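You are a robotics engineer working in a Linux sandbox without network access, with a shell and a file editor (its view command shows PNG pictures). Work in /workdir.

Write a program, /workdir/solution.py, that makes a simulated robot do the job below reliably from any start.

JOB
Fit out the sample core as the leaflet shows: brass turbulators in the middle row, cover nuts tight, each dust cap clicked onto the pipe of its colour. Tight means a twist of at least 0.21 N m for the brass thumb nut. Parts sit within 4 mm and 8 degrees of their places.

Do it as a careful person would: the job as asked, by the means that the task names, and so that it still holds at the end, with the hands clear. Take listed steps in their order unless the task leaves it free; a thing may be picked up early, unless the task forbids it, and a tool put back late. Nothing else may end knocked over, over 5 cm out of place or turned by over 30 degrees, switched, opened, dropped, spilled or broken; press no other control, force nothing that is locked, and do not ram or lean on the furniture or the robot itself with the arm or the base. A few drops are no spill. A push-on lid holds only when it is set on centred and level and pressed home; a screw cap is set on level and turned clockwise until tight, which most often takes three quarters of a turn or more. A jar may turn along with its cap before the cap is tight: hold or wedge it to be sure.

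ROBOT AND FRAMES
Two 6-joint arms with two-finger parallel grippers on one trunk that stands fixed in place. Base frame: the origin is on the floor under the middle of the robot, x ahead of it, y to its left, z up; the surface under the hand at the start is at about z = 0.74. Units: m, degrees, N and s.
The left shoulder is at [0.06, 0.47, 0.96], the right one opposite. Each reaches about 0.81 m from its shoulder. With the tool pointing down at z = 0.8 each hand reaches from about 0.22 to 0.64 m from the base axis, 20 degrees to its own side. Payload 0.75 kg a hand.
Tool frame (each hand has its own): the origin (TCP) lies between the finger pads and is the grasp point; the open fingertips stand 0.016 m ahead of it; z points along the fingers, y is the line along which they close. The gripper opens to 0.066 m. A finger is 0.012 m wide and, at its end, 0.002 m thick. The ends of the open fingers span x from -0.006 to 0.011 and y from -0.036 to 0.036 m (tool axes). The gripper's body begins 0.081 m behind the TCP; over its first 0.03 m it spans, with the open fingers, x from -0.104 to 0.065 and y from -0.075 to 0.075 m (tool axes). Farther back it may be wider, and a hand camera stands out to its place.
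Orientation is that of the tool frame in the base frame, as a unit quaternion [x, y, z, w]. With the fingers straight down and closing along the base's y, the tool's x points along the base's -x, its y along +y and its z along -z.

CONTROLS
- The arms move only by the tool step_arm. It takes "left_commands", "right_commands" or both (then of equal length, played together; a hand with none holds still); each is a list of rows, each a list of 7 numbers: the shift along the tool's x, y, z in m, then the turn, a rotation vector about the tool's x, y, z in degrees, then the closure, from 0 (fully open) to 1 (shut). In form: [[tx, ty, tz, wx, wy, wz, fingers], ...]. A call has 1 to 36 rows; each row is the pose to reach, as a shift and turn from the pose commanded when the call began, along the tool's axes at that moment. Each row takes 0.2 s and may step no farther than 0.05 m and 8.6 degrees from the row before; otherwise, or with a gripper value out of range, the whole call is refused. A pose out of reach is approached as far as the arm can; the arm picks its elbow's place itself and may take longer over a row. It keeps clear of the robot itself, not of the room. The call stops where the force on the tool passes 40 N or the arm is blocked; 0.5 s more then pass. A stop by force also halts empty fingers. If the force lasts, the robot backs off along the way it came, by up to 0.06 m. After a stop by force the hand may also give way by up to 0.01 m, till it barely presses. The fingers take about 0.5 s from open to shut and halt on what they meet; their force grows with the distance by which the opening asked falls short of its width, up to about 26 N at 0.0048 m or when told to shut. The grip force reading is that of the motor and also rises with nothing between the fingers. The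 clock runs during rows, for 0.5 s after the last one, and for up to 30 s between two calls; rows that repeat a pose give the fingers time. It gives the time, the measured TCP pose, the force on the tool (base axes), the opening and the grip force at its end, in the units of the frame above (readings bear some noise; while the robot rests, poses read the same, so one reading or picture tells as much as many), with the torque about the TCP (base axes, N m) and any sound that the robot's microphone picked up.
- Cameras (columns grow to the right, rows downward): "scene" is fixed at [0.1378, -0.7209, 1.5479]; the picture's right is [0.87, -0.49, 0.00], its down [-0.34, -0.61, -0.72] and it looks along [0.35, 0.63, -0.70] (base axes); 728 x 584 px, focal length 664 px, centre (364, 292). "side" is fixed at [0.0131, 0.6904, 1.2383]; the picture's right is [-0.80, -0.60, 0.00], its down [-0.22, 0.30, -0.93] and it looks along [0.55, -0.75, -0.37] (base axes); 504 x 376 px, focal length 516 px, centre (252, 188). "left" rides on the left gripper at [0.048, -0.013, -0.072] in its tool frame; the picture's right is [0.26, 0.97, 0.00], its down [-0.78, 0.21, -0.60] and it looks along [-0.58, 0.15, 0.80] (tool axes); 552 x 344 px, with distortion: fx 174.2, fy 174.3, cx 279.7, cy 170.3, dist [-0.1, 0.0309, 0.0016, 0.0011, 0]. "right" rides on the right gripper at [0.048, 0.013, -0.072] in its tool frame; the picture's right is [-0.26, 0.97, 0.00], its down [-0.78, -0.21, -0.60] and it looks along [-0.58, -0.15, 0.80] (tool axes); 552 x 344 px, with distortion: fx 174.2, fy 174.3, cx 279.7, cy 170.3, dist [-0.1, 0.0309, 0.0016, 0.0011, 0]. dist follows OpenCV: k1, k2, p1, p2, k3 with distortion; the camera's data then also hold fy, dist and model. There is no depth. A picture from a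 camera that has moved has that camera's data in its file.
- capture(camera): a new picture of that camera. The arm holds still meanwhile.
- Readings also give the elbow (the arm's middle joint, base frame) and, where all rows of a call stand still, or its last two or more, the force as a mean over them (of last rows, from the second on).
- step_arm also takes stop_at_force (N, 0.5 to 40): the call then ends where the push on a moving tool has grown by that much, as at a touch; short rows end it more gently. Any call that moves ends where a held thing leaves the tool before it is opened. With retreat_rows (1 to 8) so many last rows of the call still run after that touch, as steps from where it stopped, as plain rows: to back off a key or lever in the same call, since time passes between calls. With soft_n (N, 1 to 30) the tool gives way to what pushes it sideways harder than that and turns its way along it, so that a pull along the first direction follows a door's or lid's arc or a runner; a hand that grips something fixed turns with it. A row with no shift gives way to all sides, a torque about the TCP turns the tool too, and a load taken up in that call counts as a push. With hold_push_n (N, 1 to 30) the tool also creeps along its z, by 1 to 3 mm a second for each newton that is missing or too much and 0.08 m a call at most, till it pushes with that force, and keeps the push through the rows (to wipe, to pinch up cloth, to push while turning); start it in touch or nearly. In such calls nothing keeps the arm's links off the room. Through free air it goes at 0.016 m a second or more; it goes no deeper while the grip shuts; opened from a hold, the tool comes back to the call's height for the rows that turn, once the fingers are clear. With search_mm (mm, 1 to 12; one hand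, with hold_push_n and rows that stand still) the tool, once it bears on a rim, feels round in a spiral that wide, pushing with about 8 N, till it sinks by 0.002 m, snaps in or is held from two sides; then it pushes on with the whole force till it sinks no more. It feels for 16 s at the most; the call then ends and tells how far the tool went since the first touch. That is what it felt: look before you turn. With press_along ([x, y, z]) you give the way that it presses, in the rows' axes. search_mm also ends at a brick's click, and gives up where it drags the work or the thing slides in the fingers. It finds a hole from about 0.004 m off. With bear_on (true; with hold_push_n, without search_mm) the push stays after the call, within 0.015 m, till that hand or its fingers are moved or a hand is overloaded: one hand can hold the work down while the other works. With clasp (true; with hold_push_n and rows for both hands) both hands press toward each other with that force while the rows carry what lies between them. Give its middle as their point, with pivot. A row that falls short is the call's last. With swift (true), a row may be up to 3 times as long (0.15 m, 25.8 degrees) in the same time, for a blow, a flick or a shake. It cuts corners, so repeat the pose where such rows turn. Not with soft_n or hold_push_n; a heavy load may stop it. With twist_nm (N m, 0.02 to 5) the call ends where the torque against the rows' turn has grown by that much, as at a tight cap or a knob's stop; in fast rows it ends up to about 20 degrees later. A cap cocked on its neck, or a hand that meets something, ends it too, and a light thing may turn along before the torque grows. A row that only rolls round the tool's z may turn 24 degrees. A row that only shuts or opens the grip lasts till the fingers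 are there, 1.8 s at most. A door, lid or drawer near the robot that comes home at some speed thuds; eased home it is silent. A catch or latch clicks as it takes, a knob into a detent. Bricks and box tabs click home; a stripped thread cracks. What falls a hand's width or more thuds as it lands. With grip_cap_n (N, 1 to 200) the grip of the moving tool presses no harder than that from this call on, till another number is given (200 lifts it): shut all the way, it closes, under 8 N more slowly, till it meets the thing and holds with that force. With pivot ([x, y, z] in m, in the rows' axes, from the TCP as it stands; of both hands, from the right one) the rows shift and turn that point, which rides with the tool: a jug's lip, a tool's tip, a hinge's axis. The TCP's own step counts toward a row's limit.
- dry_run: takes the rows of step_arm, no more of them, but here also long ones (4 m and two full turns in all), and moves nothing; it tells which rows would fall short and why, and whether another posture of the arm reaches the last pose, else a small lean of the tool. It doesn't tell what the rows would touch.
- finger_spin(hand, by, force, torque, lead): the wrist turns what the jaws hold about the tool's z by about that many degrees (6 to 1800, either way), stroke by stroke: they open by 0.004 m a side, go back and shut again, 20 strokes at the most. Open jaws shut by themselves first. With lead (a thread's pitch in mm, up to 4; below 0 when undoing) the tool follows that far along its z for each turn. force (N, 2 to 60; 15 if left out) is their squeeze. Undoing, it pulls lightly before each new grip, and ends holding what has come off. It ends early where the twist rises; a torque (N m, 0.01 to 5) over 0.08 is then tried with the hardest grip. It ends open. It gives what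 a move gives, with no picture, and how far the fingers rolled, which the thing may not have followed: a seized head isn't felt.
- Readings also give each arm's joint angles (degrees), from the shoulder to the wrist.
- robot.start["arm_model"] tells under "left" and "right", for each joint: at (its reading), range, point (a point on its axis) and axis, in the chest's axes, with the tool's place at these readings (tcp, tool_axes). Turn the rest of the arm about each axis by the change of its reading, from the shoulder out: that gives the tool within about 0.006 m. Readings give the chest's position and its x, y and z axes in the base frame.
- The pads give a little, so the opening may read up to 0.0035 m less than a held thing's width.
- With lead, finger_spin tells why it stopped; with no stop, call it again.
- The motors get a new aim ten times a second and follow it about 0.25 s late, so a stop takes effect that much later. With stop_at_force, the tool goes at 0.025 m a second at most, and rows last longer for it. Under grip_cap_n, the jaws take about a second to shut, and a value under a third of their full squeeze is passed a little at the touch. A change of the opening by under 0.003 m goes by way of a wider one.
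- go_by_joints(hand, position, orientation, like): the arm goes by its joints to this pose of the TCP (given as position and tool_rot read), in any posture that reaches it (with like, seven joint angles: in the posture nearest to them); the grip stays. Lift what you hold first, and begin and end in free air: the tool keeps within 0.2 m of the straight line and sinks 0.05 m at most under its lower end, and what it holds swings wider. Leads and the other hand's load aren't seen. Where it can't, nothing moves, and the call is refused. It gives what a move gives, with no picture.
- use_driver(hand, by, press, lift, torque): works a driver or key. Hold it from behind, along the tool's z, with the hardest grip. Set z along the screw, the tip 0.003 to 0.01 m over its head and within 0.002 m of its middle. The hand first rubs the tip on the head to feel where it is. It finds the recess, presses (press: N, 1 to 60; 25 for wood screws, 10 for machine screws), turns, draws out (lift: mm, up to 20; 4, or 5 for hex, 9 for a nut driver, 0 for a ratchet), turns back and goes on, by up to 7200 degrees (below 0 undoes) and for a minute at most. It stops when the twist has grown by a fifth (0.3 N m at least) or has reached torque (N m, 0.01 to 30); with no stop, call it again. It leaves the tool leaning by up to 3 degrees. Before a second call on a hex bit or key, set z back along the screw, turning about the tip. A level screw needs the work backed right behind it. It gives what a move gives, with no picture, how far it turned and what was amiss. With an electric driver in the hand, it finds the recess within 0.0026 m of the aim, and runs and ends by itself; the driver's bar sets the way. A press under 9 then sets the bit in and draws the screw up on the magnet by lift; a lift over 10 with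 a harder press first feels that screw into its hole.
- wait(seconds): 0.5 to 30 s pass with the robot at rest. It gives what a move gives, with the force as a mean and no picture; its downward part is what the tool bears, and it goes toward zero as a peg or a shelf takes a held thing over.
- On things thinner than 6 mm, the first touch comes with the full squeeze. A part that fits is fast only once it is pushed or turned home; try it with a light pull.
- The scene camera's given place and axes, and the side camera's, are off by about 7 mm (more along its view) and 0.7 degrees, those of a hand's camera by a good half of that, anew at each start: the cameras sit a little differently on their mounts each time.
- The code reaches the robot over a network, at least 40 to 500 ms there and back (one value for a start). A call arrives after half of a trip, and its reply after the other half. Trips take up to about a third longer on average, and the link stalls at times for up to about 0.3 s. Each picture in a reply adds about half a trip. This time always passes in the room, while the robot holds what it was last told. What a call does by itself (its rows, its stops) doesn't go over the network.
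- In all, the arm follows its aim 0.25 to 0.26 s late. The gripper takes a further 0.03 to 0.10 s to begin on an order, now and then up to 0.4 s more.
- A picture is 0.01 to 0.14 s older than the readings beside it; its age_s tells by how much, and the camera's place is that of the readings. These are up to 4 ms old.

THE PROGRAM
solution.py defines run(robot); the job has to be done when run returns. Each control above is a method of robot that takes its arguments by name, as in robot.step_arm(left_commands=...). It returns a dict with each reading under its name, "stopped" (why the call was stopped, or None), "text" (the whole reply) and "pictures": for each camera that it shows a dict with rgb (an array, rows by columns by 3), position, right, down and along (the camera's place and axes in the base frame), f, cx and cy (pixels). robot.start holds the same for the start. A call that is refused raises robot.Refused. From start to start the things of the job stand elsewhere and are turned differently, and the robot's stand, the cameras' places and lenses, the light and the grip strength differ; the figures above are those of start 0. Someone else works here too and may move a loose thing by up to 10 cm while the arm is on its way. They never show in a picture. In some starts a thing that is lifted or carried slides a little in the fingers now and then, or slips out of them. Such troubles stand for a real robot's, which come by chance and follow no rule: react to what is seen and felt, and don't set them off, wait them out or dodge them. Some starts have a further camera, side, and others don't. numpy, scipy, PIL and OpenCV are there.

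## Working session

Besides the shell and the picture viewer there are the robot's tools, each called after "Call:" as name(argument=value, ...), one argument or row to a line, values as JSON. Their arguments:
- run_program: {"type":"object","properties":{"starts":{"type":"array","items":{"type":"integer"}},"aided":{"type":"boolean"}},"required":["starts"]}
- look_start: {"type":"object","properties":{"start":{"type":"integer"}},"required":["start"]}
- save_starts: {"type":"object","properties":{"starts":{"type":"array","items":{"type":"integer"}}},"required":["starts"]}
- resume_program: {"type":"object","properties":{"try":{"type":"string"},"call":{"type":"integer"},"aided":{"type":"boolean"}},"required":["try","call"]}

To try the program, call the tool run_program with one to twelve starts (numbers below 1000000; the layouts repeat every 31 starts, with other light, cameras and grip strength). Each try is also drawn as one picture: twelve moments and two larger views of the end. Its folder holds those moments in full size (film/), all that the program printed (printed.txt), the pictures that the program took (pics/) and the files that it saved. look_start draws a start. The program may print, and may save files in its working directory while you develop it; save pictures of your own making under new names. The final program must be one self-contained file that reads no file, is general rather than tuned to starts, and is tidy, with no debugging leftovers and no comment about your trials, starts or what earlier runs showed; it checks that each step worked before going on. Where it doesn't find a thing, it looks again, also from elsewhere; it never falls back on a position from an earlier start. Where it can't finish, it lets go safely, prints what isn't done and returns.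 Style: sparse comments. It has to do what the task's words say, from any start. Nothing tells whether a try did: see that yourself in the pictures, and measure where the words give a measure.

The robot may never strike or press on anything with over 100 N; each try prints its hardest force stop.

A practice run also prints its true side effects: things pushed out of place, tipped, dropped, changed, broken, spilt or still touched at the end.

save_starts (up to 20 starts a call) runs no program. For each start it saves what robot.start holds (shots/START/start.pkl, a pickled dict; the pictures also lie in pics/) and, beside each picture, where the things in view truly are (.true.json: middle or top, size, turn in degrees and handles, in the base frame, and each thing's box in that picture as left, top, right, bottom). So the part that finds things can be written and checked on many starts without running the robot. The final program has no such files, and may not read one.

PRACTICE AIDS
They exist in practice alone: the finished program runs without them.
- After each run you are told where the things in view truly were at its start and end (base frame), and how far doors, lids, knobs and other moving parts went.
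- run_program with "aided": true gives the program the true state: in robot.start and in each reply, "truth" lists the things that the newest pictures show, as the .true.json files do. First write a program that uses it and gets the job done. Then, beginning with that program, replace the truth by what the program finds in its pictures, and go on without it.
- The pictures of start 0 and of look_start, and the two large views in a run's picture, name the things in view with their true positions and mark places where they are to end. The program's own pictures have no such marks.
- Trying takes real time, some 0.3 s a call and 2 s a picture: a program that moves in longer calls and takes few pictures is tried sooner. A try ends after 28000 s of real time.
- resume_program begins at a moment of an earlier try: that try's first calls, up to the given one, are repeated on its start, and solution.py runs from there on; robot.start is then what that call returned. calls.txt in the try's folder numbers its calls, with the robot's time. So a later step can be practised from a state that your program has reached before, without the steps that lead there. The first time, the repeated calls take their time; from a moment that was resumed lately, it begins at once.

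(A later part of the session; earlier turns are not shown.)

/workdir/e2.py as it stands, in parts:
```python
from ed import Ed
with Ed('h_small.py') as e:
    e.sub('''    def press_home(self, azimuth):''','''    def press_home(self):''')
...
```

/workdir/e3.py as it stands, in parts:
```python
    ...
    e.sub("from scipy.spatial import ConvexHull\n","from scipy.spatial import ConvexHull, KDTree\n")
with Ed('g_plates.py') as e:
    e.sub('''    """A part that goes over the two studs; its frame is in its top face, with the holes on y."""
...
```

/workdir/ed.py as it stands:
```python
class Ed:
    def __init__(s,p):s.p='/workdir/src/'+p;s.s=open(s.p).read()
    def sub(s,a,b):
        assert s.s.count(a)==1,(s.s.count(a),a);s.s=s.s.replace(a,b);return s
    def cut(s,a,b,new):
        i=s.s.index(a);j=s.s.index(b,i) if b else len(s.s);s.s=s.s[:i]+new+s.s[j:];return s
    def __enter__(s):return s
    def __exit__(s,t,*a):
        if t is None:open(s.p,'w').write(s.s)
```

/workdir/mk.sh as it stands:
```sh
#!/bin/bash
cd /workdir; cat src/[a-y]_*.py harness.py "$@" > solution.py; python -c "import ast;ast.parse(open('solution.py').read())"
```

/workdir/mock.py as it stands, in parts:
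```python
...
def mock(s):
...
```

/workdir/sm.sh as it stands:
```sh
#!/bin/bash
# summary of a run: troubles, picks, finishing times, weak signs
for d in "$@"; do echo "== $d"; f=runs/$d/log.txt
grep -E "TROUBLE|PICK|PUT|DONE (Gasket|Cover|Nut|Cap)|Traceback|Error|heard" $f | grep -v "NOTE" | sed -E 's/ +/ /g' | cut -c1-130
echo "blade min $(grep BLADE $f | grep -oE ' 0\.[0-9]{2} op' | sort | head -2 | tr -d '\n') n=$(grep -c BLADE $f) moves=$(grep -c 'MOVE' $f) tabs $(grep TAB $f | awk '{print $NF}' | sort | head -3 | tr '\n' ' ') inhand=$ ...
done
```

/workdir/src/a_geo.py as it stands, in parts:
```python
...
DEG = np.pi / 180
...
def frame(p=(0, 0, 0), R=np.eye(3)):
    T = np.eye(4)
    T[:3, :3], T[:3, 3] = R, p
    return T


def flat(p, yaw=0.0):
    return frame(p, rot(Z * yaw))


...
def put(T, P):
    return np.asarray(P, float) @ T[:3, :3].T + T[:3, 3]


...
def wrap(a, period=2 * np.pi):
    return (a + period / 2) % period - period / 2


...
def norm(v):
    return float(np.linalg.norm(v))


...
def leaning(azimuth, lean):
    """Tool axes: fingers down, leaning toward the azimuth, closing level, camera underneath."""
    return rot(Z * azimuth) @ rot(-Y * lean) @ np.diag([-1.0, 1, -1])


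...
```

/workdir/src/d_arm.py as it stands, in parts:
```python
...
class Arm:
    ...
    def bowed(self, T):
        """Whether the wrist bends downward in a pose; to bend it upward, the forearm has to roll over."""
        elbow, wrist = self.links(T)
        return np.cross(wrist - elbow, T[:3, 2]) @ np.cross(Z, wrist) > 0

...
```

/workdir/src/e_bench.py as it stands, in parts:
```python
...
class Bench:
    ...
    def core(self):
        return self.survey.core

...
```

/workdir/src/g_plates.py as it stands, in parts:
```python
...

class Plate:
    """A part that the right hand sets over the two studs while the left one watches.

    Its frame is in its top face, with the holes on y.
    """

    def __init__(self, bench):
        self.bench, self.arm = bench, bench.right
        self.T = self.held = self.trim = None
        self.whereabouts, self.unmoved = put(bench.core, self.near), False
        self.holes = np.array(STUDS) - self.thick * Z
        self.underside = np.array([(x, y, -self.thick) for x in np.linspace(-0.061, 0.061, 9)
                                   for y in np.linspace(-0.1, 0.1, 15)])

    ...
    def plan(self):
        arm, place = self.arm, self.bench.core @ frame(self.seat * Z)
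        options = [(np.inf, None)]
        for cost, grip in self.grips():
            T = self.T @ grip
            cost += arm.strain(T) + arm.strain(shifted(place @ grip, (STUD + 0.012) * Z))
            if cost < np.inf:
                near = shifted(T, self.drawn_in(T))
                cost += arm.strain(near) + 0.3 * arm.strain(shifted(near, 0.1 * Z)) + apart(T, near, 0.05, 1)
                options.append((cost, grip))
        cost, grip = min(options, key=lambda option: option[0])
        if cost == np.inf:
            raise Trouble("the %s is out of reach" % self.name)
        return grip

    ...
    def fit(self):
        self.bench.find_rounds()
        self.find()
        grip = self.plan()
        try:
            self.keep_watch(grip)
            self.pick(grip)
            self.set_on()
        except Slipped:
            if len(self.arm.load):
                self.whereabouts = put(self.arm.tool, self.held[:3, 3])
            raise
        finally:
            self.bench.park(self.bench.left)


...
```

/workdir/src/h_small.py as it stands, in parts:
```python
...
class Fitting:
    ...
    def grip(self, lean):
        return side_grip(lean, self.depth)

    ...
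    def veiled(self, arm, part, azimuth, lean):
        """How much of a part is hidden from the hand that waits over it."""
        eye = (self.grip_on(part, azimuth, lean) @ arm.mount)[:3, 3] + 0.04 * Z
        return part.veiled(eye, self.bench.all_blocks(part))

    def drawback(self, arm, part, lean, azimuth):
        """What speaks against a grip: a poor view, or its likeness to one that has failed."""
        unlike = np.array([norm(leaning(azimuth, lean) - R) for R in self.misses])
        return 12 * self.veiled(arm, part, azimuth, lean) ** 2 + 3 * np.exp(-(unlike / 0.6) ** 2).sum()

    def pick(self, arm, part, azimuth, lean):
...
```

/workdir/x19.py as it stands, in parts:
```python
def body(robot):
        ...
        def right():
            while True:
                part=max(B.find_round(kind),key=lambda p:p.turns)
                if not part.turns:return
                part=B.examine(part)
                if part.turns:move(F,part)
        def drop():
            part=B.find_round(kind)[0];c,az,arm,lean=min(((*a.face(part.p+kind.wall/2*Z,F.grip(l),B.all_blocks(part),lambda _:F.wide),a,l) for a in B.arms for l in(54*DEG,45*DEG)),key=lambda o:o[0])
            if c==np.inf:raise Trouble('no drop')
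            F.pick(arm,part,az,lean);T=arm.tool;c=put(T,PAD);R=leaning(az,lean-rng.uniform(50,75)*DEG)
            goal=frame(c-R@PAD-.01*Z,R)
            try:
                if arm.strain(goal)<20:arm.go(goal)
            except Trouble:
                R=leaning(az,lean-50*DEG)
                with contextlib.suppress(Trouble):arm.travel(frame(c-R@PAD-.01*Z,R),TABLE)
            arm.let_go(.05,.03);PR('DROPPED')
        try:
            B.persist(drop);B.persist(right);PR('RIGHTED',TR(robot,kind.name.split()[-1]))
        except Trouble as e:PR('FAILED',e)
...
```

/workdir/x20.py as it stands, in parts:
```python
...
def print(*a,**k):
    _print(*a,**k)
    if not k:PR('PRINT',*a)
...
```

```bash
cd /workdir && cat > t93.py <<'E'
from mock import *
for s in range(31):
    B=mock(s);o=[]
    for P,n in((Gasket,'header gasket'),(Cover,'header cover')):
        p=P(B);t=[t for t in B.tr if t['name']==n][0]
        p.T=flat([*t['centre'][:2],p.rest],wrap((t['yaw']+90)*DEG,np.pi));g=p.plan()
        o.append((n[7:],bool(B.right.bowed(p.T@g)),bool(B.right.bowed(B.core@frame(p.seat*Z)@g)),int(np.degrees(np.arccos(-g[2,2])))))
    print(s,o)
E
python t93.py
```

```text
0 [('gasket', True, True, 11), ('cover', True, True, 26)]
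1 [('gasket', False, True, 50), ('cover', False, True, 57)]
2 [('gasket', True, True, 8), ('cover', True, True, 29)]
3 [('gasket', True, True, 14), ('cover', True, True, 32)]
4 [('gasket', False, True, 50), ('cover', True, True, 57)]
5 [('gasket', True, True, 14), ('cover', True, True, 36)]
6 [('gasket', True, True, 8), ('cover', True, True, 29)]
7 [('gasket', True, True, 14), ('cover', True, True, 32)]
8 [('gasket', False, True, 50), ('cover', True, True, 48)]
9 [('gasket', True, True, 11), ('cover', True, True, 29)]
10 [('gasket', False, True, 39), ('cover', True, True, 54)]
11 [('gasket', False, True, 50), ('cover', True, True, 45)]
12 [('gasket', False, True, 32), ('cover', True, True, 45)]
13 [('gasket', True, True, 6), ('cover', True, True, 26)]
14 [('gasket', True, True, 6), ('cover', True, True, 26)]
15 [('gasket', False, True, 50), ('cover', True, True, 48)]
16 [('gasket', True, True, 11), ('cover', True, True, 26)]
17 [('gasket', False, True, 50), ('cover', True, True, 48)]
18 [('gasket', False, True, 36), ('cover', True, True, 54)]
19 [('gasket', True, True, 11), ('cover', True, True, 29)]
20 [('gasket', False, True, 32), ('cover', True, True, 48)]
21 [('gasket', True, True, 18), ('cover', True, True, 48)]
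22 [('gasket', True, True, 14), ('cover', True, True, 32)]
23 [('gasket', True, True, 11), ('cover', True, True, 26)]
24 [('gasket', True, True, 0), ('cover', True, True, 39)]
25 [('gasket', True, True, 18), ('cover', True, True, 54)]
26 [('gasket', False, True, 45), ('cover', True, True, 51)]
27 [('gasket', True, True, 8), ('cover', True, True, 26)]
28 [('gasket', True, True, 6), ('cover', True, True, 29)]
29 [('gasket', True, True, 11), ('cover', True, True, 36)]
30 [('gasket', True, True, 18), ('cover', True, True, 42)]
```

```bash
cd /workdir && python - <<'E'
from ed import Ed
with Ed('g_plates.py') as e:
    e.sub("""        self.whereabouts, self.unmoved = put(bench.core, self.near), False
""","""        self.whereabouts, self.unmoved, self.misses = put(bench.core, self.near), False, []
""")
    e.sub("""                options.append((cost, grip))
""","""                options.append((cost + likeness(grip[:3, :3], self.misses), grip))
""")
    e.sub("""            raise
        finally:
""","""            raise
        except Trouble:
            self.misses.append(grip[:3, :3])
            raise
        finally:
""")
    e.sub("""class Plate:
""",'''def likeness(R, misses):
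    """The cost of a grip for being like those that have failed."""
    return sum(3 * np.exp(-(norm(R - miss) / 0.6) ** 2) for miss in misses)


class Plate:
''')
with Ed('h_small.py') as e:
    e.sub("""        unlike = np.array([norm(leaning(azimuth, lean) - R) for R in self.misses])
        return 12 * self.veiled(arm, part, azimuth, lean) ** 2 + 3 * np.exp(-(unlike / 0.6) ** 2).sum()
""","""        return 12 * self.veiled(arm, part, azimuth, lean) ** 2 + likeness(leaning(azimuth, lean), self.misses)
""")
E
./mk.sh x12.py x20.py
```

```text
(no output)
```

Call:
run_program(
  starts=[93,95,98,100,103,105,108,111,113,116,119,122],
)

```text
start 93: the program ran to its end; ended at 1572 s after 712 calls; force stops 0; side effects: none; picture: runs/051_start93/film.png
truly, at the start (base frame, m): steel turbulator middle [0.429, 0.25, 0.786], turned -86.0 degrees; steel turbulator middle [0.447, 0.172, 0.786], turned -77.0 degrees; steel turbulator middle [0.473, 0.261, 0.786], turned -68.0 degrees; steel turbulator middle [0.483, 0.222, 0.786], turned -86.0 degrees; steel turbulator middle [0.527, 0.233, 0.786], turned -77.0 degrees; steel turbulator middle [0.537, 0.194, 0.786], turned -68.0 degrees; steel turbulator middle [0.563, 0.282, 0.786], turned -86.0 degrees; steel turbulator middle [0.572, 0.243, 0.786], turned -77.0 degrees; brass turbulator middle [0.438, 0.211, 0.786], turned -68.0 degrees; brass turbulator middle [0.492, 0.183, 0.786], turned -86.0 degrees; brass turbulator middle [0.518, 0.272, 0.786], turned -77.0 degrees; header gasket middle [0.502, -0.328, 0.757], turned -75.0 degrees; header cover middle [0.675, -0.349, 0.765], turned -96.0 degrees; brass thumb nut middle [0.377, -0.04, 0.747], turned -120.0 degrees; brass thumb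 nut middle [0.282, -0.318, 0.747], turned -72.0 degrees; red dust cap middle [0.322, -0.043, 0.748], turned -20.0 degrees
truly, at the end (base frame, m): steel turbulator middle [0.567, -0.049, 0.788], turned -57.0 degrees; steel turbulator middle [0.503, -0.087, 0.788], turned -68.0 degrees; steel turbulator middle [0.568, -0.088, 0.788], turned -65.0 degrees; steel turbulator middle [0.566, -0.013, 0.788], turned -36.0 degrees; steel turbulator middle [0.503, -0.012, 0.788], turned -65.0 degrees; steel turbulator middle [0.503, -0.049, 0.788], turned -55.0 degrees; steel turbulator middle [0.567, -0.126, 0.788], turned 89.0 degrees; steel turbulator middle [0.503, -0.126, 0.788], turned -69.0 degrees; brass turbulator middle [0.534, -0.03, 0.788], turned -37.0 degrees; brass turbulator middle [0.535, -0.069, 0.788], turned -60.0 degrees; brass turbulator middle [0.536, -0.106, 0.788], turned -69.0 degrees; header gasket middle [0.535, -0.07, 0.813], turned -90.0 degrees; header cover middle [0.535, -0.07, 0.839], turned -90.0 degrees; brass thumb nut middle [0.535, -0.155, 0.847], turned -95.0 degrees; brass thumb nut middle [0.535, 0.015, 0.847], turned -138.0 degrees; red dust cap middle [0.535, 0.065, 0.811], turned 2.0 degrees
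The core is fitted out.

start 95: the program ran to its end; ended at 1492 s after 697 calls; force stops 0; side effects: none; picture: runs/051_start95/film.png
truly, at the start (base frame, m): steel turbulator middle [0.369, 0.243, 0.786], turned -122.0 degrees; steel turbulator middle [0.338, 0.169, 0.786], turned -113.0 degrees; steel turbulator middle [0.411, 0.226, 0.786], turned -104.0 degrees; steel turbulator middle [0.396, 0.189, 0.786], turned -122.0 degrees; steel turbulator middle [0.438, 0.171, 0.786], turned -113.0 degrees; steel turbulator middle [0.423, 0.134, 0.786], turned -104.0 degrees; steel turbulator middle [0.496, 0.19, 0.786], turned -122.0 degrees; steel turbulator middle [0.481, 0.153, 0.786], turned -113.0 degrees; brass turbulator middle [0.353, 0.206, 0.786], turned -104.0 degrees; brass turbulator middle [0.38, 0.152, 0.786], turned -122.0 degrees; brass turbulator middle [0.454, 0.208, 0.786], turned -113.0 degrees; header gasket middle [0.44, -0.384, 0.757], turned -103.0 degrees; header cover middle [0.645, -0.34, 0.765], turned -80.0 degrees; brass thumb nut middle [0.37, -0.039, 0.747], turned -110.0 degrees; brass thumb nut middle [0.407, -0.144, 0.747], turned -46.0 degrees; red dust cap middle [0.396, 0.021, 0.748], turned -54.0 degrees
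truly, at the end (base frame, m): steel turbulator middle [0.566, -0.051, 0.788], turned -55.0 degrees; steel turbulator middle [0.566, -0.013, 0.788], turned -49.0 degrees; steel turbulator middle [0.566, -0.127, 0.788], turned 87.0 degrees; steel turbulator middle [0.567, -0.088, 0.788], turned -61.0 degrees; steel turbulator middle [0.502, -0.126, 0.788], turned -68.0 degrees; steel turbulator middle [0.502, -0.089, 0.788], turned -71.0 degrees; steel turbulator middle [0.502, -0.012, 0.788], turned -64.0 degrees; steel turbulator middle [0.502, -0.051, 0.788], turned -54.0 degrees; brass turbulator middle [0.534, -0.108, 0.788], turned -67.0 degrees; brass turbulator middle [0.535, -0.07, 0.788], turned -68.0 degrees; brass turbulator middle [0.534, -0.032, 0.788], turned -36.0 degrees; header gasket middle [0.535, -0.07, 0.813], turned -90.0 degrees; header cover middle [0.534, -0.07, 0.839], turned -90.0 degrees; brass thumb nut middle [0.535, -0.155, 0.847], turned -91.0 degrees; brass thumb nut middle [0.535, 0.015, 0.847], turned -1.0 degrees; red dust cap middle [0.535, 0.065, 0.811], turned -42.0 degrees
The core is fitted out.

start 98: the program ran to its end; ended at 1495 s after 657 calls; force stops 0; side effects: none; picture: runs/051_start98/film.png
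truly, at the start (base frame, m): steel turbulator middle [0.421, 0.255, 0.786], turned -67.0 degrees; steel turbulator middle [0.463, 0.187, 0.786], turned -58.0 degrees; steel turbulator middle [0.46, 0.279, 0.786], turned -49.0 degrees; steel turbulator middle [0.481, 0.245, 0.786], turned -67.0 degrees; steel turbulator middle [0.521, 0.269, 0.786], turned -58.0 degrees; steel turbulator middle [0.542, 0.235, 0.786], turned -49.0 degrees; steel turbulator middle [0.539, 0.327, 0.786], turned -67.0 degrees; steel turbulator middle [0.56, 0.293, 0.786], turned -58.0 degrees; brass turbulator middle [0.442, 0.221, 0.786], turned -49.0 degrees; brass turbulator middle [0.502, 0.211, 0.786], turned -67.0 degrees; brass turbulator middle [0.5, 0.303, 0.786], turned -58.0 degrees; header gasket middle [0.478, -0.307, 0.757], turned -99.0 degrees; header cover middle [0.662, -0.316, 0.765], turned -88.0 degrees; brass thumb nut middle [0.402, 0.011, 0.747], turned -110.0 degrees; brass thumb nut middle [0.421, -0.127, 0.747], turned -87.0 degrees; red dust cap middle [0.28, -0.001, 0.748], turned 56.0 degrees
truly, at the end (base frame, m): steel turbulator middle [0.568, -0.077, 0.788], turned -62.0 degrees; steel turbulator middle [0.503, -0.078, 0.788], turned -60.0 degrees; steel turbulator middle [0.503, 0.0, 0.788], turned -57.0 degrees; brass turbulator middle [0.534, -0.019, 0.788], turned -62.0 degrees; header gasket middle [0.534, -0.021, 0.813], turned -90.0 degrees; header cover middle [0.535, -0.021, 0.839], turned -90.0 degrees; brass thumb nut middle [0.535, -0.105, 0.847], turned -84.0 degrees; brass thumb nut middle [0.535, 0.065, 0.847], turned -30.0 degrees; red dust cap middle [0.535, 0.115, 0.811], turned 90.0 degrees; blue dust cap middle [0.535,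 -0.155, 0.811], turned -117.0 degrees; turbulator stand middle [0.497, 0.263, 0.775], turned -58.0 degrees; gasket rest middle [0.478, -0.307, 0.748], turned -99.0 degrees
The core is fitted out.

start 100: the program ran to its end; ended at 1564 s after 731 calls; force stops 0; side effects: none; picture: runs/051_start100/film.png
truly, at the start (base frame, m): steel turbulator middle [0.427, 0.247, 0.786], turned -94.0 degrees; steel turbulator middle [0.434, 0.167, 0.786], turned -85.0 degrees; steel turbulator middle [0.473, 0.251, 0.786], turned -76.0 degrees; steel turbulator middle [0.476, 0.211, 0.786], turned -94.0 degrees; steel turbulator middle [0.522, 0.215, 0.786], turned -85.0 degrees; steel turbulator middle [0.525, 0.175, 0.786], turned -76.0 degrees; steel turbulator middle [0.564, 0.258, 0.786], turned -94.0 degrees; steel turbulator middle [0.568, 0.219, 0.786], turned -85.0 degrees; brass turbulator middle [0.43, 0.207, 0.786], turned -76.0 degrees; brass turbulator middle [0.48, 0.171, 0.786], turned -94.0 degrees; brass turbulator middle [0.519, 0.255, 0.786], turned -85.0 degrees; header gasket middle [0.496, -0.368, 0.757], turned -86.0 degrees; header cover middle [0.676, -0.354, 0.765], turned -104.0 degrees; brass thumb nut middle [0.339, -0.327, 0.747], turned -63.0 degrees; brass thumb nut middle [0.372, -0.176, 0.747], turned -115.0 degrees; red dust cap middle [0.399, -0.086, 0.748], turned -86.0 degrees
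truly, at the end (base frame, m): steel turbulator middle [0.568, -0.013, 0.788], turned -58.0 degrees; steel turbulator middle [0.504, -0.088, 0.788], turned -69.0 degrees; steel turbulator middle [0.566, -0.127, 0.788], turned 87.0 degrees; steel turbulator middle [0.568, -0.05, 0.788], turned -45.0 degrees; steel turbulator middle [0.504, -0.126, 0.788], turned -67.0 degrees; steel turbulator middle [0.503, -0.051, 0.788], turned -64.0 degrees; steel turbulator middle [0.567, -0.09, 0.788], turned -71.0 degrees; steel turbulator middle [0.503, -0.011, 0.788], turned -63.0 degrees; brass turbulator middle [0.536, -0.107, 0.788], turned -61.0 degrees; brass turbulator middle [0.535, -0.071, 0.788], turned -53.0 degrees; brass turbulator middle [0.535, -0.03, 0.788], turned -42.0 degrees; header gasket middle [0.535, -0.07, 0.813], turned -90.0 degrees; header cover middle [0.534, -0.071, 0.839], turned -90.0 degrees; brass thumb nut middle [0.535, 0.015, 0.847], turned 36.0 degrees; brass thumb nut middle [0.535, -0.155, 0.847], turned -83.0 degrees; red dust cap middle [0.535, 0.065, 0.811], turned -68.0 degrees
The core is fitted out.

start 103: the program ran to its end; ended at 1647 s after 773 calls; force stops 0; side effects: none; picture: runs/051_start103/film.png
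truly, at the start (base frame, m): steel turbulator middle [0.454, 0.351, 0.786], turned -107.0 degrees; steel turbulator middle [0.442, 0.272, 0.786], turned -98.0 degrees; steel turbulator middle [0.499, 0.344, 0.786], turned -89.0 degrees; steel turbulator middle [0.493, 0.305, 0.786], turned -107.0 degrees; steel turbulator middle [0.539, 0.298, 0.786], turned -98.0 degrees; steel turbulator middle [0.533, 0.259, 0.786], turned -89.0 degrees; steel turbulator middle [0.59, 0.331, 0.786], turned -107.0 degrees; steel turbulator middle [0.584, 0.291, 0.786], turned -98.0 degrees; brass turbulator middle [0.448, 0.312, 0.786], turned -89.0 degrees; brass turbulator middle [0.487, 0.265, 0.786], turned -107.0 degrees; brass turbulator middle [0.545, 0.338, 0.786], turned -98.0 degrees; header gasket middle [0.507, -0.254, 0.757], turned -101.0 degrees; header cover middle [0.725, -0.249, 0.765], turned -100.0 degrees; brass thumb nut middle [0.49, -0.033, 0.747], turned -91.0 degrees; brass thumb nut middle [0.416, -0.062, 0.747], turned -88.0 degrees; red dust cap middle [0.497, 0.11, 0.748], turned -17.0 degrees
truly, at the end (base frame, m): steel turbulator middle [0.616, -0.026, 0.788], turned -57.0 degrees; steel turbulator middle [0.616, 0.087, 0.788], turned -37.0 degrees; steel turbulator middle [0.617, 0.01, 0.788], turned -54.0 degrees; steel turbulator middle [0.616, 0.05, 0.788], turned -53.0 degrees; steel turbulator middle [0.553, -0.026, 0.788], turned -61.0 degrees; steel turbulator middle [0.552, 0.012, 0.788], turned -60.0 degrees; steel turbulator middle [0.552, 0.087, 0.788], turned -53.0 degrees; steel turbulator middle [0.553, 0.05, 0.788], turned -56.0 degrees; brass turbulator middle [0.584, 0.03, 0.788], turned -55.0 degrees; brass turbulator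 middle [0.584, -0.008, 0.788], turned -58.0 degrees; brass turbulator middle [0.586, 0.067, 0.788], turned -38.0 degrees; header gasket middle [0.584, 0.03, 0.813], turned -90.0 degrees; header cover middle [0.584, 0.03, 0.839], turned -90.0 degrees; brass thumb nut middle [0.585, 0.115, 0.847], turned -58.0 degrees; brass thumb nut middle [0.585, -0.055, 0.847], turned -44.0 degrees; red dust cap middle [0.585, 0.165, 0.811], turned -27.0 degrees
The core is fitted out.

start 105: the program ran to its end; ended at 1681 s after 722 calls; force stops 0; side effects: none; picture: runs/051_start105/film.png
truly, at the start (base frame, m): steel turbulator middle [0.377, 0.329, 0.786], turned -98.0 degrees; steel turbulator middle [0.378, 0.249, 0.786], turned -89.0 degrees; steel turbulator middle [0.423, 0.33, 0.786], turned -80.0 degrees; steel turbulator middle [0.423, 0.29, 0.786], turned -98.0 degrees; steel turbulator middle [0.469, 0.291, 0.786], turned -89.0 degrees; steel turbulator middle [0.47, 0.251, 0.786], turned -80.0 degrees; steel turbulator middle [0.515, 0.332, 0.786], turned -98.0 degrees; steel turbulator middle [0.515, 0.292, 0.786], turned -89.0 degrees; brass turbulator middle [0.377, 0.289, 0.786], turned -80.0 degrees; brass turbulator middle [0.424, 0.25, 0.786], turned -98.0 degrees; brass turbulator middle [0.469, 0.331, 0.786], turned -89.0 degrees; header gasket middle [0.376, -0.205, 0.757], turned -87.0 degrees; header cover middle [0.667, -0.256, 0.765], turned -95.0 degrees; brass thumb nut middle [0.413, -0.048, 0.747], turned -116.0 degrees; brass thumb nut middle [0.368, 0.108, 0.747], turned -106.0 degrees; red dust cap middle [0.369, 0.045, 0.748], turned 0.0 degrees
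truly, at the end (base frame, m): steel turbulator middle [0.502, 0.05, 0.788], turned -61.0 degrees; steel turbulator middle [0.566, 0.011, 0.788], turned -47.0 degrees; steel turbulator middle [0.567, -0.027, 0.788], turned -60.0 degrees; steel turbulator middle [0.567, 0.086, 0.788], turned -39.0 degrees; steel turbulator middle [0.503, -0.026, 0.788], turned -67.0 degrees; steel turbulator middle [0.566, 0.05, 0.788], turned -51.0 degrees; steel turbulator middle [0.502, 0.088, 0.788], turned -65.0 degrees; steel turbulator middle [0.502, 0.011, 0.788], turned -58.0 degrees; brass turbulator middle [0.534, 0.029, 0.788], turned -53.0 degrees; brass turbulator middle [0.534, -0.008, 0.788], turned -62.0 degrees; brass turbulator middle [0.536, 0.068, 0.788], turned -52.0 degrees; header gasket middle [0.534, 0.031, 0.813], turned -90.0 degrees; header cover middle [0.535, 0.031, 0.839], turned -90.0 degrees; brass thumb nut middle [0.535, 0.115, 0.847], turned -159.0 degrees; brass thumb nut middle [0.535, -0.055, 0.847], turned -76.0 degrees; red dust cap middle [0.535, 0.165, 0.811], turned 1.0 degrees
Trying again: a part slipped from the left hand
Trying again: the thumb nut is not as it was seen
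Trying again: the thumb nut is not as it was seen
The core is fitted out.

start 108: the program ran to its end; ended at 1482 s after 693 calls; force stops 0; side effects: none; picture: runs/051_start108/film.png
truly, at the start (base frame, m): steel turbulator middle [0.513, 0.305, 0.786], turned -116.0 degrees; steel turbulator middle [0.489, 0.229, 0.786], turned -107.0 degrees; steel turbulator middle [0.557, 0.291, 0.786], turned -98.0 degrees; steel turbulator middle [0.545, 0.253, 0.786], turned -116.0 degrees; steel turbulator middle [0.589, 0.239, 0.786], turned -107.0 degrees; steel turbulator middle [0.577, 0.201, 0.786], turned -98.0 degrees; steel turbulator middle [0.645, 0.264, 0.786], turned -116.0 degrees; steel turbulator middle [0.633, 0.226, 0.786], turned -107.0 degrees; brass turbulator middle [0.501, 0.267, 0.786], turned -98.0 degrees; brass turbulator middle [0.533, 0.215, 0.786], turned -116.0 degrees; brass turbulator middle [0.601, 0.277, 0.786], turned -107.0 degrees; header gasket middle [0.522, -0.324, 0.757], turned -82.0 degrees; header cover middle [0.683, -0.334, 0.765], turned -89.0 degrees; brass thumb nut middle [0.544, -0.171, 0.747], turned -117.0 degrees; brass thumb nut middle [0.374, -0.009, 0.747], turned -1.0 degrees; red dust cap middle [0.465, -0.077, 0.748], turned -75.0 degrees
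truly, at the end (base frame, m): header gasket middle [0.585, -0.02, 0.813], turned -90.0 degrees; header cover middle [0.586, -0.019, 0.839], turned -90.0 degrees; brass thumb nut middle [0.585, 0.065, 0.847], turned -79.0 degrees; brass thumb nut middle [0.585, -0.105, 0.847], turned -76.0 degrees; red dust cap middle [0.585, 0.115, 0.811], turned -65.0 degrees; blue dust cap middle [0.585, -0.155, 0.811], turned -122.0 degrees; gasket rest middle [0.522, -0.324, 0.748], turned -82.0 degrees; turbulator stand middle [0.567, 0.245, 0.775], turned -108.0 degrees
The core is fitted out.

start 111: the program ran to its end; ended at 972 s after 494 calls; force stops 0; side effects: none; picture: runs/051_start111/film.png
truly, at the start (base frame, m): steel turbulator middle [0.479, 0.34, 0.786], turned -102.0 degrees; steel turbulator middle [0.476, 0.26, 0.786], turned -93.0 degrees; steel turbulator middle [0.525, 0.338, 0.786], turned -84.0 degrees; steel turbulator middle [0.524, 0.298, 0.786], turned -102.0 degrees; steel turbulator middle [0.57, 0.296, 0.786], turned -93.0 degrees; steel turbulator middle [0.568, 0.256, 0.786], turned -84.0 degrees; steel turbulator middle [0.617, 0.334, 0.786], turned -102.0 degrees; steel turbulator middle [0.615, 0.294, 0.786], turned -93.0 degrees; brass turbulator middle [0.478, 0.3, 0.786], turned -84.0 degrees; brass turbulator middle [0.522, 0.258, 0.786], turned -102.0 degrees; brass turbulator middle [0.571, 0.336, 0.786], turned -93.0 degrees; header gasket middle [0.366, -0.214, 0.757], turned -82.0 degrees; header cover middle [0.679, -0.277, 0.765], turned -123.0 degrees; brass thumb nut middle [0.381, 0.126, 0.747], turned -3.0 degrees; brass thumb nut middle [0.521, -0.131, 0.747], turned 173.0 degrees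; red dust cap middle [0.429, 0.048, 0.748], turned -67.0 degrees
truly, at the end (base frame, m): steel turbulator middle [0.568, -0.026, 0.788], turned -61.0 degrees; steel turbulator middle [0.567, 0.013, 0.788], turned -47.0 degrees; steel turbulator middle [0.503, 0.012, 0.788], turned -66.0 degrees; steel turbulator middle [0.568, 0.05, 0.788], turned -51.0 degrees; steel turbulator middle [0.504, -0.026, 0.788], turned -60.0 degrees; steel turbulator middle [0.568, 0.088, 0.788], turned -51.0 degrees; steel turbulator middle [0.503, 0.087, 0.788], turned -61.0 degrees; steel turbulator middle [0.503, 0.05, 0.788], turned -64.0 degrees; brass turbulator middle [0.535, 0.031, 0.788], turned -53.0 degrees; brass turbulator middle [0.535, -0.006, 0.788], turned -60.0 degrees; brass turbulator middle [0.535, 0.069, 0.788], turned -55.0 degrees; header gasket middle [0.535, 0.03, 0.813], turned -90.0 degrees; header cover middle [0.535, 0.03, 0.839], turned -91.0 degrees; brass thumb nut middle [0.381, 0.126, 0.747], turned -3.0 degrees; brass thumb nut middle [0.535, -0.055, 0.847], turned -129.0 degrees; red dust cap middle [0.429, 0.048, 0.748], turned -67.0 degrees
Trying again: the right hand missed a part
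Trying again: the thumb nut is out of reach
Trying again: the thumb nut is out of reach
left thumb nut: the thumb nut is out of reach
Not done: left thumb nut, red cap, blue cap

start 113: the program ran to its end; ended at 1474 s after 692 calls; force stops 0; side effects: none; picture: runs/051_start113/film.png
truly, at the start (base frame, m): steel turbulator middle [0.505, 0.31, 0.786], turned -106.0 degrees; steel turbulator middle [0.495, 0.23, 0.786], turned -97.0 degrees; steel turbulator middle [0.55, 0.304, 0.786], turned -88.0 degrees; steel turbulator middle [0.546, 0.264, 0.786], turned -106.0 degrees; steel turbulator middle [0.591, 0.259, 0.786], turned -97.0 degrees; steel turbulator middle [0.587, 0.219, 0.786], turned -88.0 degrees; steel turbulator middle [0.642, 0.293, 0.786], turned -106.0 degrees; steel turbulator middle [0.637, 0.253, 0.786], turned -97.0 degrees; brass turbulator middle [0.5, 0.27, 0.786], turned -88.0 degrees; brass turbulator middle [0.541, 0.225, 0.786], turned -106.0 degrees; brass turbulator middle [0.596, 0.299, 0.786], turned -97.0 degrees; header gasket middle [0.401, -0.247, 0.757], turned -94.0 degrees; header cover middle [0.694, -0.239, 0.765], turned -105.0 degrees; brass thumb nut middle [0.379, -0.05, 0.747], turned 43.0 degrees; brass thumb nut middle [0.545, -0.16, 0.747], turned -13.0 degrees; red dust cap middle [0.442, -0.027, 0.748], turned -94.0 degrees
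truly, at the end (base frame, m): steel turbulator middle [0.566, -0.026, 0.788], turned -60.0 degrees; steel turbulator middle [0.568, 0.011, 0.788], turned -48.0 degrees; steel turbulator middle [0.502, 0.012, 0.788], turned -65.0 degrees; steel turbulator middle [0.504, -0.026, 0.788], turned -64.0 degrees; steel turbulator middle [0.566, 0.05, 0.788], turned -51.0 degrees; steel turbulator middle [0.503, 0.088, 0.788], turned -66.0 degrees; brass turbulator middle [0.534, 0.031, 0.788], turned -53.0 degrees; brass turbulator middle [0.536, 0.069, 0.788], turned -60.0 degrees; header gasket middle [0.535, 0.031, 0.813], turned -90.0 degrees; header cover middle [0.535, 0.031, 0.839], turned -90.0 degrees; brass thumb nut middle [0.535, -0.055, 0.847], turned 98.0 degrees; brass thumb nut middle [0.535, 0.115, 0.847], turned 23.0 degrees; red dust cap middle [0.535, 0.165, 0.811], turned -100.0 degrees; blue dust cap middle [0.535, -0.105, 0.811], turned -157.0 degrees; gasket rest middle [0.401, -0.247, 0.748], turned -94.0 degrees; turbulator stand middle [0.567, 0.263, 0.775], turned -97.0 degrees
The core is fitted out.

start 116: the program ran to its end; ended at 1538 s after 732 calls; force stops 0; side effects: none; picture: runs/051_start116/film.png
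truly, at the start (base frame, m): steel turbulator middle [0.345, 0.264, 0.786], turned -111.0 degrees; steel turbulator middle [0.329, 0.186, 0.786], turned -102.0 degrees; steel turbulator middle [0.39, 0.255, 0.786], turned -93.0 degrees; steel turbulator middle [0.382, 0.216, 0.786], turned -111.0 degrees; steel turbulator middle [0.427, 0.207, 0.786], turned -102.0 degrees; steel turbulator middle [0.419, 0.167, 0.786], turned -93.0 degrees; steel turbulator middle [0.48, 0.236, 0.786], turned -111.0 degrees; steel turbulator middle [0.472, 0.197, 0.786], turned -102.0 degrees; brass turbulator middle [0.337, 0.225, 0.786], turned -93.0 degrees; brass turbulator middle [0.374, 0.177, 0.786], turned -111.0 degrees; brass turbulator middle [0.435, 0.246, 0.786], turned -102.0 degrees; header gasket middle [0.439, -0.301, 0.757], turned -91.0 degrees; header cover middle [0.68, -0.332, 0.765], turned -107.0 degrees; brass thumb nut middle [0.399, -0.091, 0.747], turned -95.0 degrees; brass thumb nut middle [0.414, -0.157, 0.747], turned -4.0 degrees; red dust cap middle [0.409, -0.038, 0.748], turned -108.0 degrees
truly, at the end (base frame, m): header gasket middle [0.535, -0.071, 0.813], turned -90.0 degrees; header cover middle [0.535, -0.07, 0.839], turned -91.0 degrees; brass thumb nut middle [0.535, -0.155, 0.847], turned -61.0 degrees; brass thumb nut middle [0.535, 0.015, 0.847], turned 27.0 degrees; red dust cap middle [0.535, 0.065, 0.811], turned -93.0 degrees; blue dust cap middle [0.535, -0.205, 0.811], turned -119.0 degrees; gasket rest middle [0.44, -0.301, 0.748], turned -91.0 degrees; turbulator stand middle [0.403, 0.214, 0.775], turned -101.0 degrees
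The core is fitted out.

start 119: the program ran to its end; ended at 1404 s after 641 calls; force stops 0; side effects: none; picture: runs/051_start119/film.png
truly, at the start (base frame, m): steel turbulator middle [0.492, 0.314, 0.786], turned -89.0 degrees; steel turbulator middle [0.506, 0.235, 0.786], turned -80.0 degrees; steel turbulator middle [0.537, 0.322, 0.786], turned -71.0 degrees; steel turbulator middle [0.544, 0.283, 0.786], turned -89.0 degrees; steel turbulator middle [0.59, 0.291, 0.786], turned -80.0 degrees; steel turbulator middle [0.597, 0.252, 0.786], turned -71.0 degrees; steel turbulator middle [0.628, 0.339, 0.786], turned -89.0 degrees; steel turbulator middle [0.635, 0.299, 0.786], turned -80.0 degrees; brass turbulator middle [0.499, 0.275, 0.786], turned -71.0 degrees; brass turbulator middle [0.552, 0.244, 0.786], turned -89.0 degrees; brass turbulator middle [0.583, 0.331, 0.786], turned -80.0 degrees; header gasket middle [0.452, -0.227, 0.757], turned -91.0 degrees; header cover middle [0.67, -0.24, 0.765], turned -112.0 degrees; brass thumb nut middle [0.424, 0.003, 0.747], turned -102.0 degrees; brass thumb nut middle [0.388, -0.085, 0.747], turned -60.0 degrees; red dust cap middle [0.372, -0.012, 0.748], turned -90.0 degrees
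truly, at the end (base frame, m): steel turbulator middle [0.568, -0.025, 0.788], turned -64.0 degrees; steel turbulator middle [0.568, 0.05, 0.788], turned -54.0 degrees; steel turbulator middle [0.568, 0.012, 0.788], turned -51.0 degrees; steel turbulator middle [0.504, 0.012, 0.788], turned -60.0 degrees; steel turbulator middle [0.503, -0.025, 0.788], turned -59.0 degrees; steel turbulator middle [0.568, 0.088, 0.788], turned -56.0 degrees; steel turbulator middle [0.504, 0.049, 0.788], turned -63.0 degrees; steel turbulator middle [0.503, 0.089, 0.788], turned -61.0 degrees; brass turbulator middle [0.535, -0.006, 0.788], turned -55.0 degrees; brass turbulator middle [0.534, 0.031, 0.788], turned -58.0 degrees; brass turbulator middle [0.535, 0.069, 0.788], turned -61.0 degrees; header gasket middle [0.535, 0.031, 0.813], turned -90.0 degrees; header cover middle [0.534, 0.03, 0.839], turned -90.0 degrees; brass thumb nut middle [0.535, -0.055, 0.847], turned -52.0 degrees; brass thumb nut middle [0.535, 0.115, 0.847], turned -66.0 degrees; red dust cap middle [0.535, 0.165, 0.811], turned -85.0 degrees
The core is fitted out.

start 122: the program ran to its end; ended at 1511 s after 665 calls; force stops 0; side effects: none; picture: runs/051_start122/film.png
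truly, at the start (base frame, m): steel turbulator middle [0.409, 0.318, 0.786], turned -112.0 degrees; steel turbulator middle [0.391, 0.24, 0.786], turned -103.0 degrees; steel turbulator middle [0.454, 0.308, 0.786], turned -94.0 degrees; steel turbulator middle [0.445, 0.269, 0.786], turned -112.0 degrees; steel turbulator middle [0.49, 0.259, 0.786], turned -103.0 degrees; steel turbulator middle [0.481, 0.22, 0.786], turned -94.0 degrees; steel turbulator middle [0.544, 0.287, 0.786], turned -112.0 degrees; steel turbulator middle [0.535, 0.248, 0.786], turned -103.0 degrees; brass turbulator middle [0.4, 0.279, 0.786], turned -94.0 degrees; brass turbulator middle [0.436, 0.23, 0.786], turned -112.0 degrees; brass turbulator middle [0.499, 0.298, 0.786], turned -103.0 degrees; header gasket middle [0.404, -0.251, 0.757], turned -87.0 degrees; header cover middle [0.644, -0.326, 0.765], turned -80.0 degrees; brass thumb nut middle [0.4, -0.001, 0.747], turned -100.0 degrees; brass thumb nut middle [0.457, -0.026, 0.747], turned 50.0 degrees; red dust cap middle [0.327, -0.044, 0.748], turned -95.0 degrees
truly, at the end (base frame, m): steel turbulator middle [0.566, -0.077, 0.788], turned -68.0 degrees; steel turbulator middle [0.567, 0.039, 0.788], turned -40.0 degrees; steel turbulator middle [0.566, -0.038, 0.788], turned -70.0 degrees; steel turbulator middle [0.567, 0.001, 0.788], turned -58.0 degrees; steel turbulator middle [0.503, -0.075, 0.788], turned -65.0 degrees; steel turbulator middle [0.502, -0.038, 0.788], turned -53.0 degrees; steel turbulator middle [0.502, 0.037, 0.788], turned -63.0 degrees; steel turbulator middle [0.503, 0.0, 0.788], turned -70.0 degrees; brass turbulator middle [0.535, -0.018, 0.788], turned -56.0 degrees; brass turbulator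 middle [0.536, -0.056, 0.788], turned -62.0 degrees; brass turbulator middle [0.534, 0.019, 0.788], turned -43.0 degrees; header gasket middle [0.535, -0.02, 0.813], turned -90.0 degrees; header cover middle [0.534, -0.021, 0.839], turned -90.0 degrees; brass thumb nut middle [0.535, -0.105, 0.847], turned -77.0 degrees; brass thumb nut middle [0.535, 0.065, 0.847], turned 50.0 degrees; red dust cap middle [0.535, 0.115, 0.811], turned -79.0 degrees
The core is fitted out.
```

```bash
cd /workdir && ./sm.sh 051_start111 051_start105; ls v | head -50; cat start0/pics/000_scene.json | head -c 1500; ls shots/0/pics
```

```text
== 051_start111
[291] DONE Gasket t 474.2 []
[333] DONE Cover t 532.7 []
[333] PICK thumb nut right [ 520.07 -132.45 749.75] t0 yaw 0 lean 45 az 61
[341] TROUBLE Slipped('the right hand missed a part')
[345] PICK thumb nut right [ 452.76 -150.57 749.75] t0 yaw -0 lean 33 az 4
[487] DONE Nut t 954.4 []
[487] TROUBLE Trouble('the thumb nut is out of reach')
[489] TROUBLE Trouble('the thumb nut is out of reach')
[491] TROUBLE Trouble('the thumb nut is out of reach')
blade min  0.80 op 0.82 op n=11 moves=11 tabs 0.57 0.62 0.63  inhand=15 first=1 slip=0
== 051_start105
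[304] DONE Gasket t 550.2 []
[344] DONE Cover t 614.4 []
[344] PICK thumb nut right [364.77 109.62 749.75] t0 yaw 0 lean 36 az 52
[470] DONE Nut t 1032.2 []
[470] PICK thumb nut left [409.85 -46.53 749.75] t0 yaw -0 lean 21 az -51
[480] TROUBLE Slipped('a part slipped from the left hand')
[485] PICK thumb nut left [369.3 -76.12 749.75] t0 yaw -0 lean 24 az -60
[488] TROUBLE Slipped('the thumb nut is not as it was seen')
[492] PICK thumb nut right [368.99 -74.02 745.25] t2 yaw 0 lean -36 az 130
[503] PUT [290. -40. 753.8] t1 yaw 80 lean 54 az 80
[514] PICK thumb nut left [292.56 -39.04 753.8 ] t1 yaw 80 lean -36 az 80
[525] PUT [290. -40. 749.75] t0 yaw -120 lean 54 az 240
[535] PICK thumb nut left [290. -40. 749.75] t0 yaw 240 lean 12 az -106
[538] TROUBLE Slipped('the thumb nut is not as it was seen')
[543] PICK thumb nut left [301.02 11.13 749.75] t0 yaw 0 lean 12 az -17
[666] DONE Nut t 1571.6 []
[668] PICK red cap left [365.42 46.29 748.5 ] t0 yaw 0 lean 9 az -54
[692] >> step_arm None ['heard: snap']
[695] DONE Cap t 1622.9 []
[697] PICK blue cap right [412.77 152.47 748.5 ] t0 yaw 0 lean 48 az 50
[718] >> step_arm None ['heard: snap']
[721] DONE Cap t 1676.1 []
blade min  0.81 op 0.85 op n=11 moves=11 tabs 0.75 0.80 0.82  inhand=14 first=2 slip=4
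a.png
b.png
c.png
m0.png
m12.png
m18.png
m24.png
m30.png
m6.png
o1.txt
o2.txt
{"position": [0.1378, -0.7209, 1.5479], "right": [0.8727, -0.4883, 0.0], "down": [-0.3405, -0.6086, -0.7167], "along": [0.3499, 0.6254, -0.6974], "f": 664.0, "cx": 364.0, "cy": 292.0, "age_s": 0.085}000_left.json
000_left.png
000_left.true.json
000_right.json
000_right.png
000_right.true.json
000_scene.json
000_scene.png
000_scene.true.json
000_side.json
000_side.png
000_side.true.json
```

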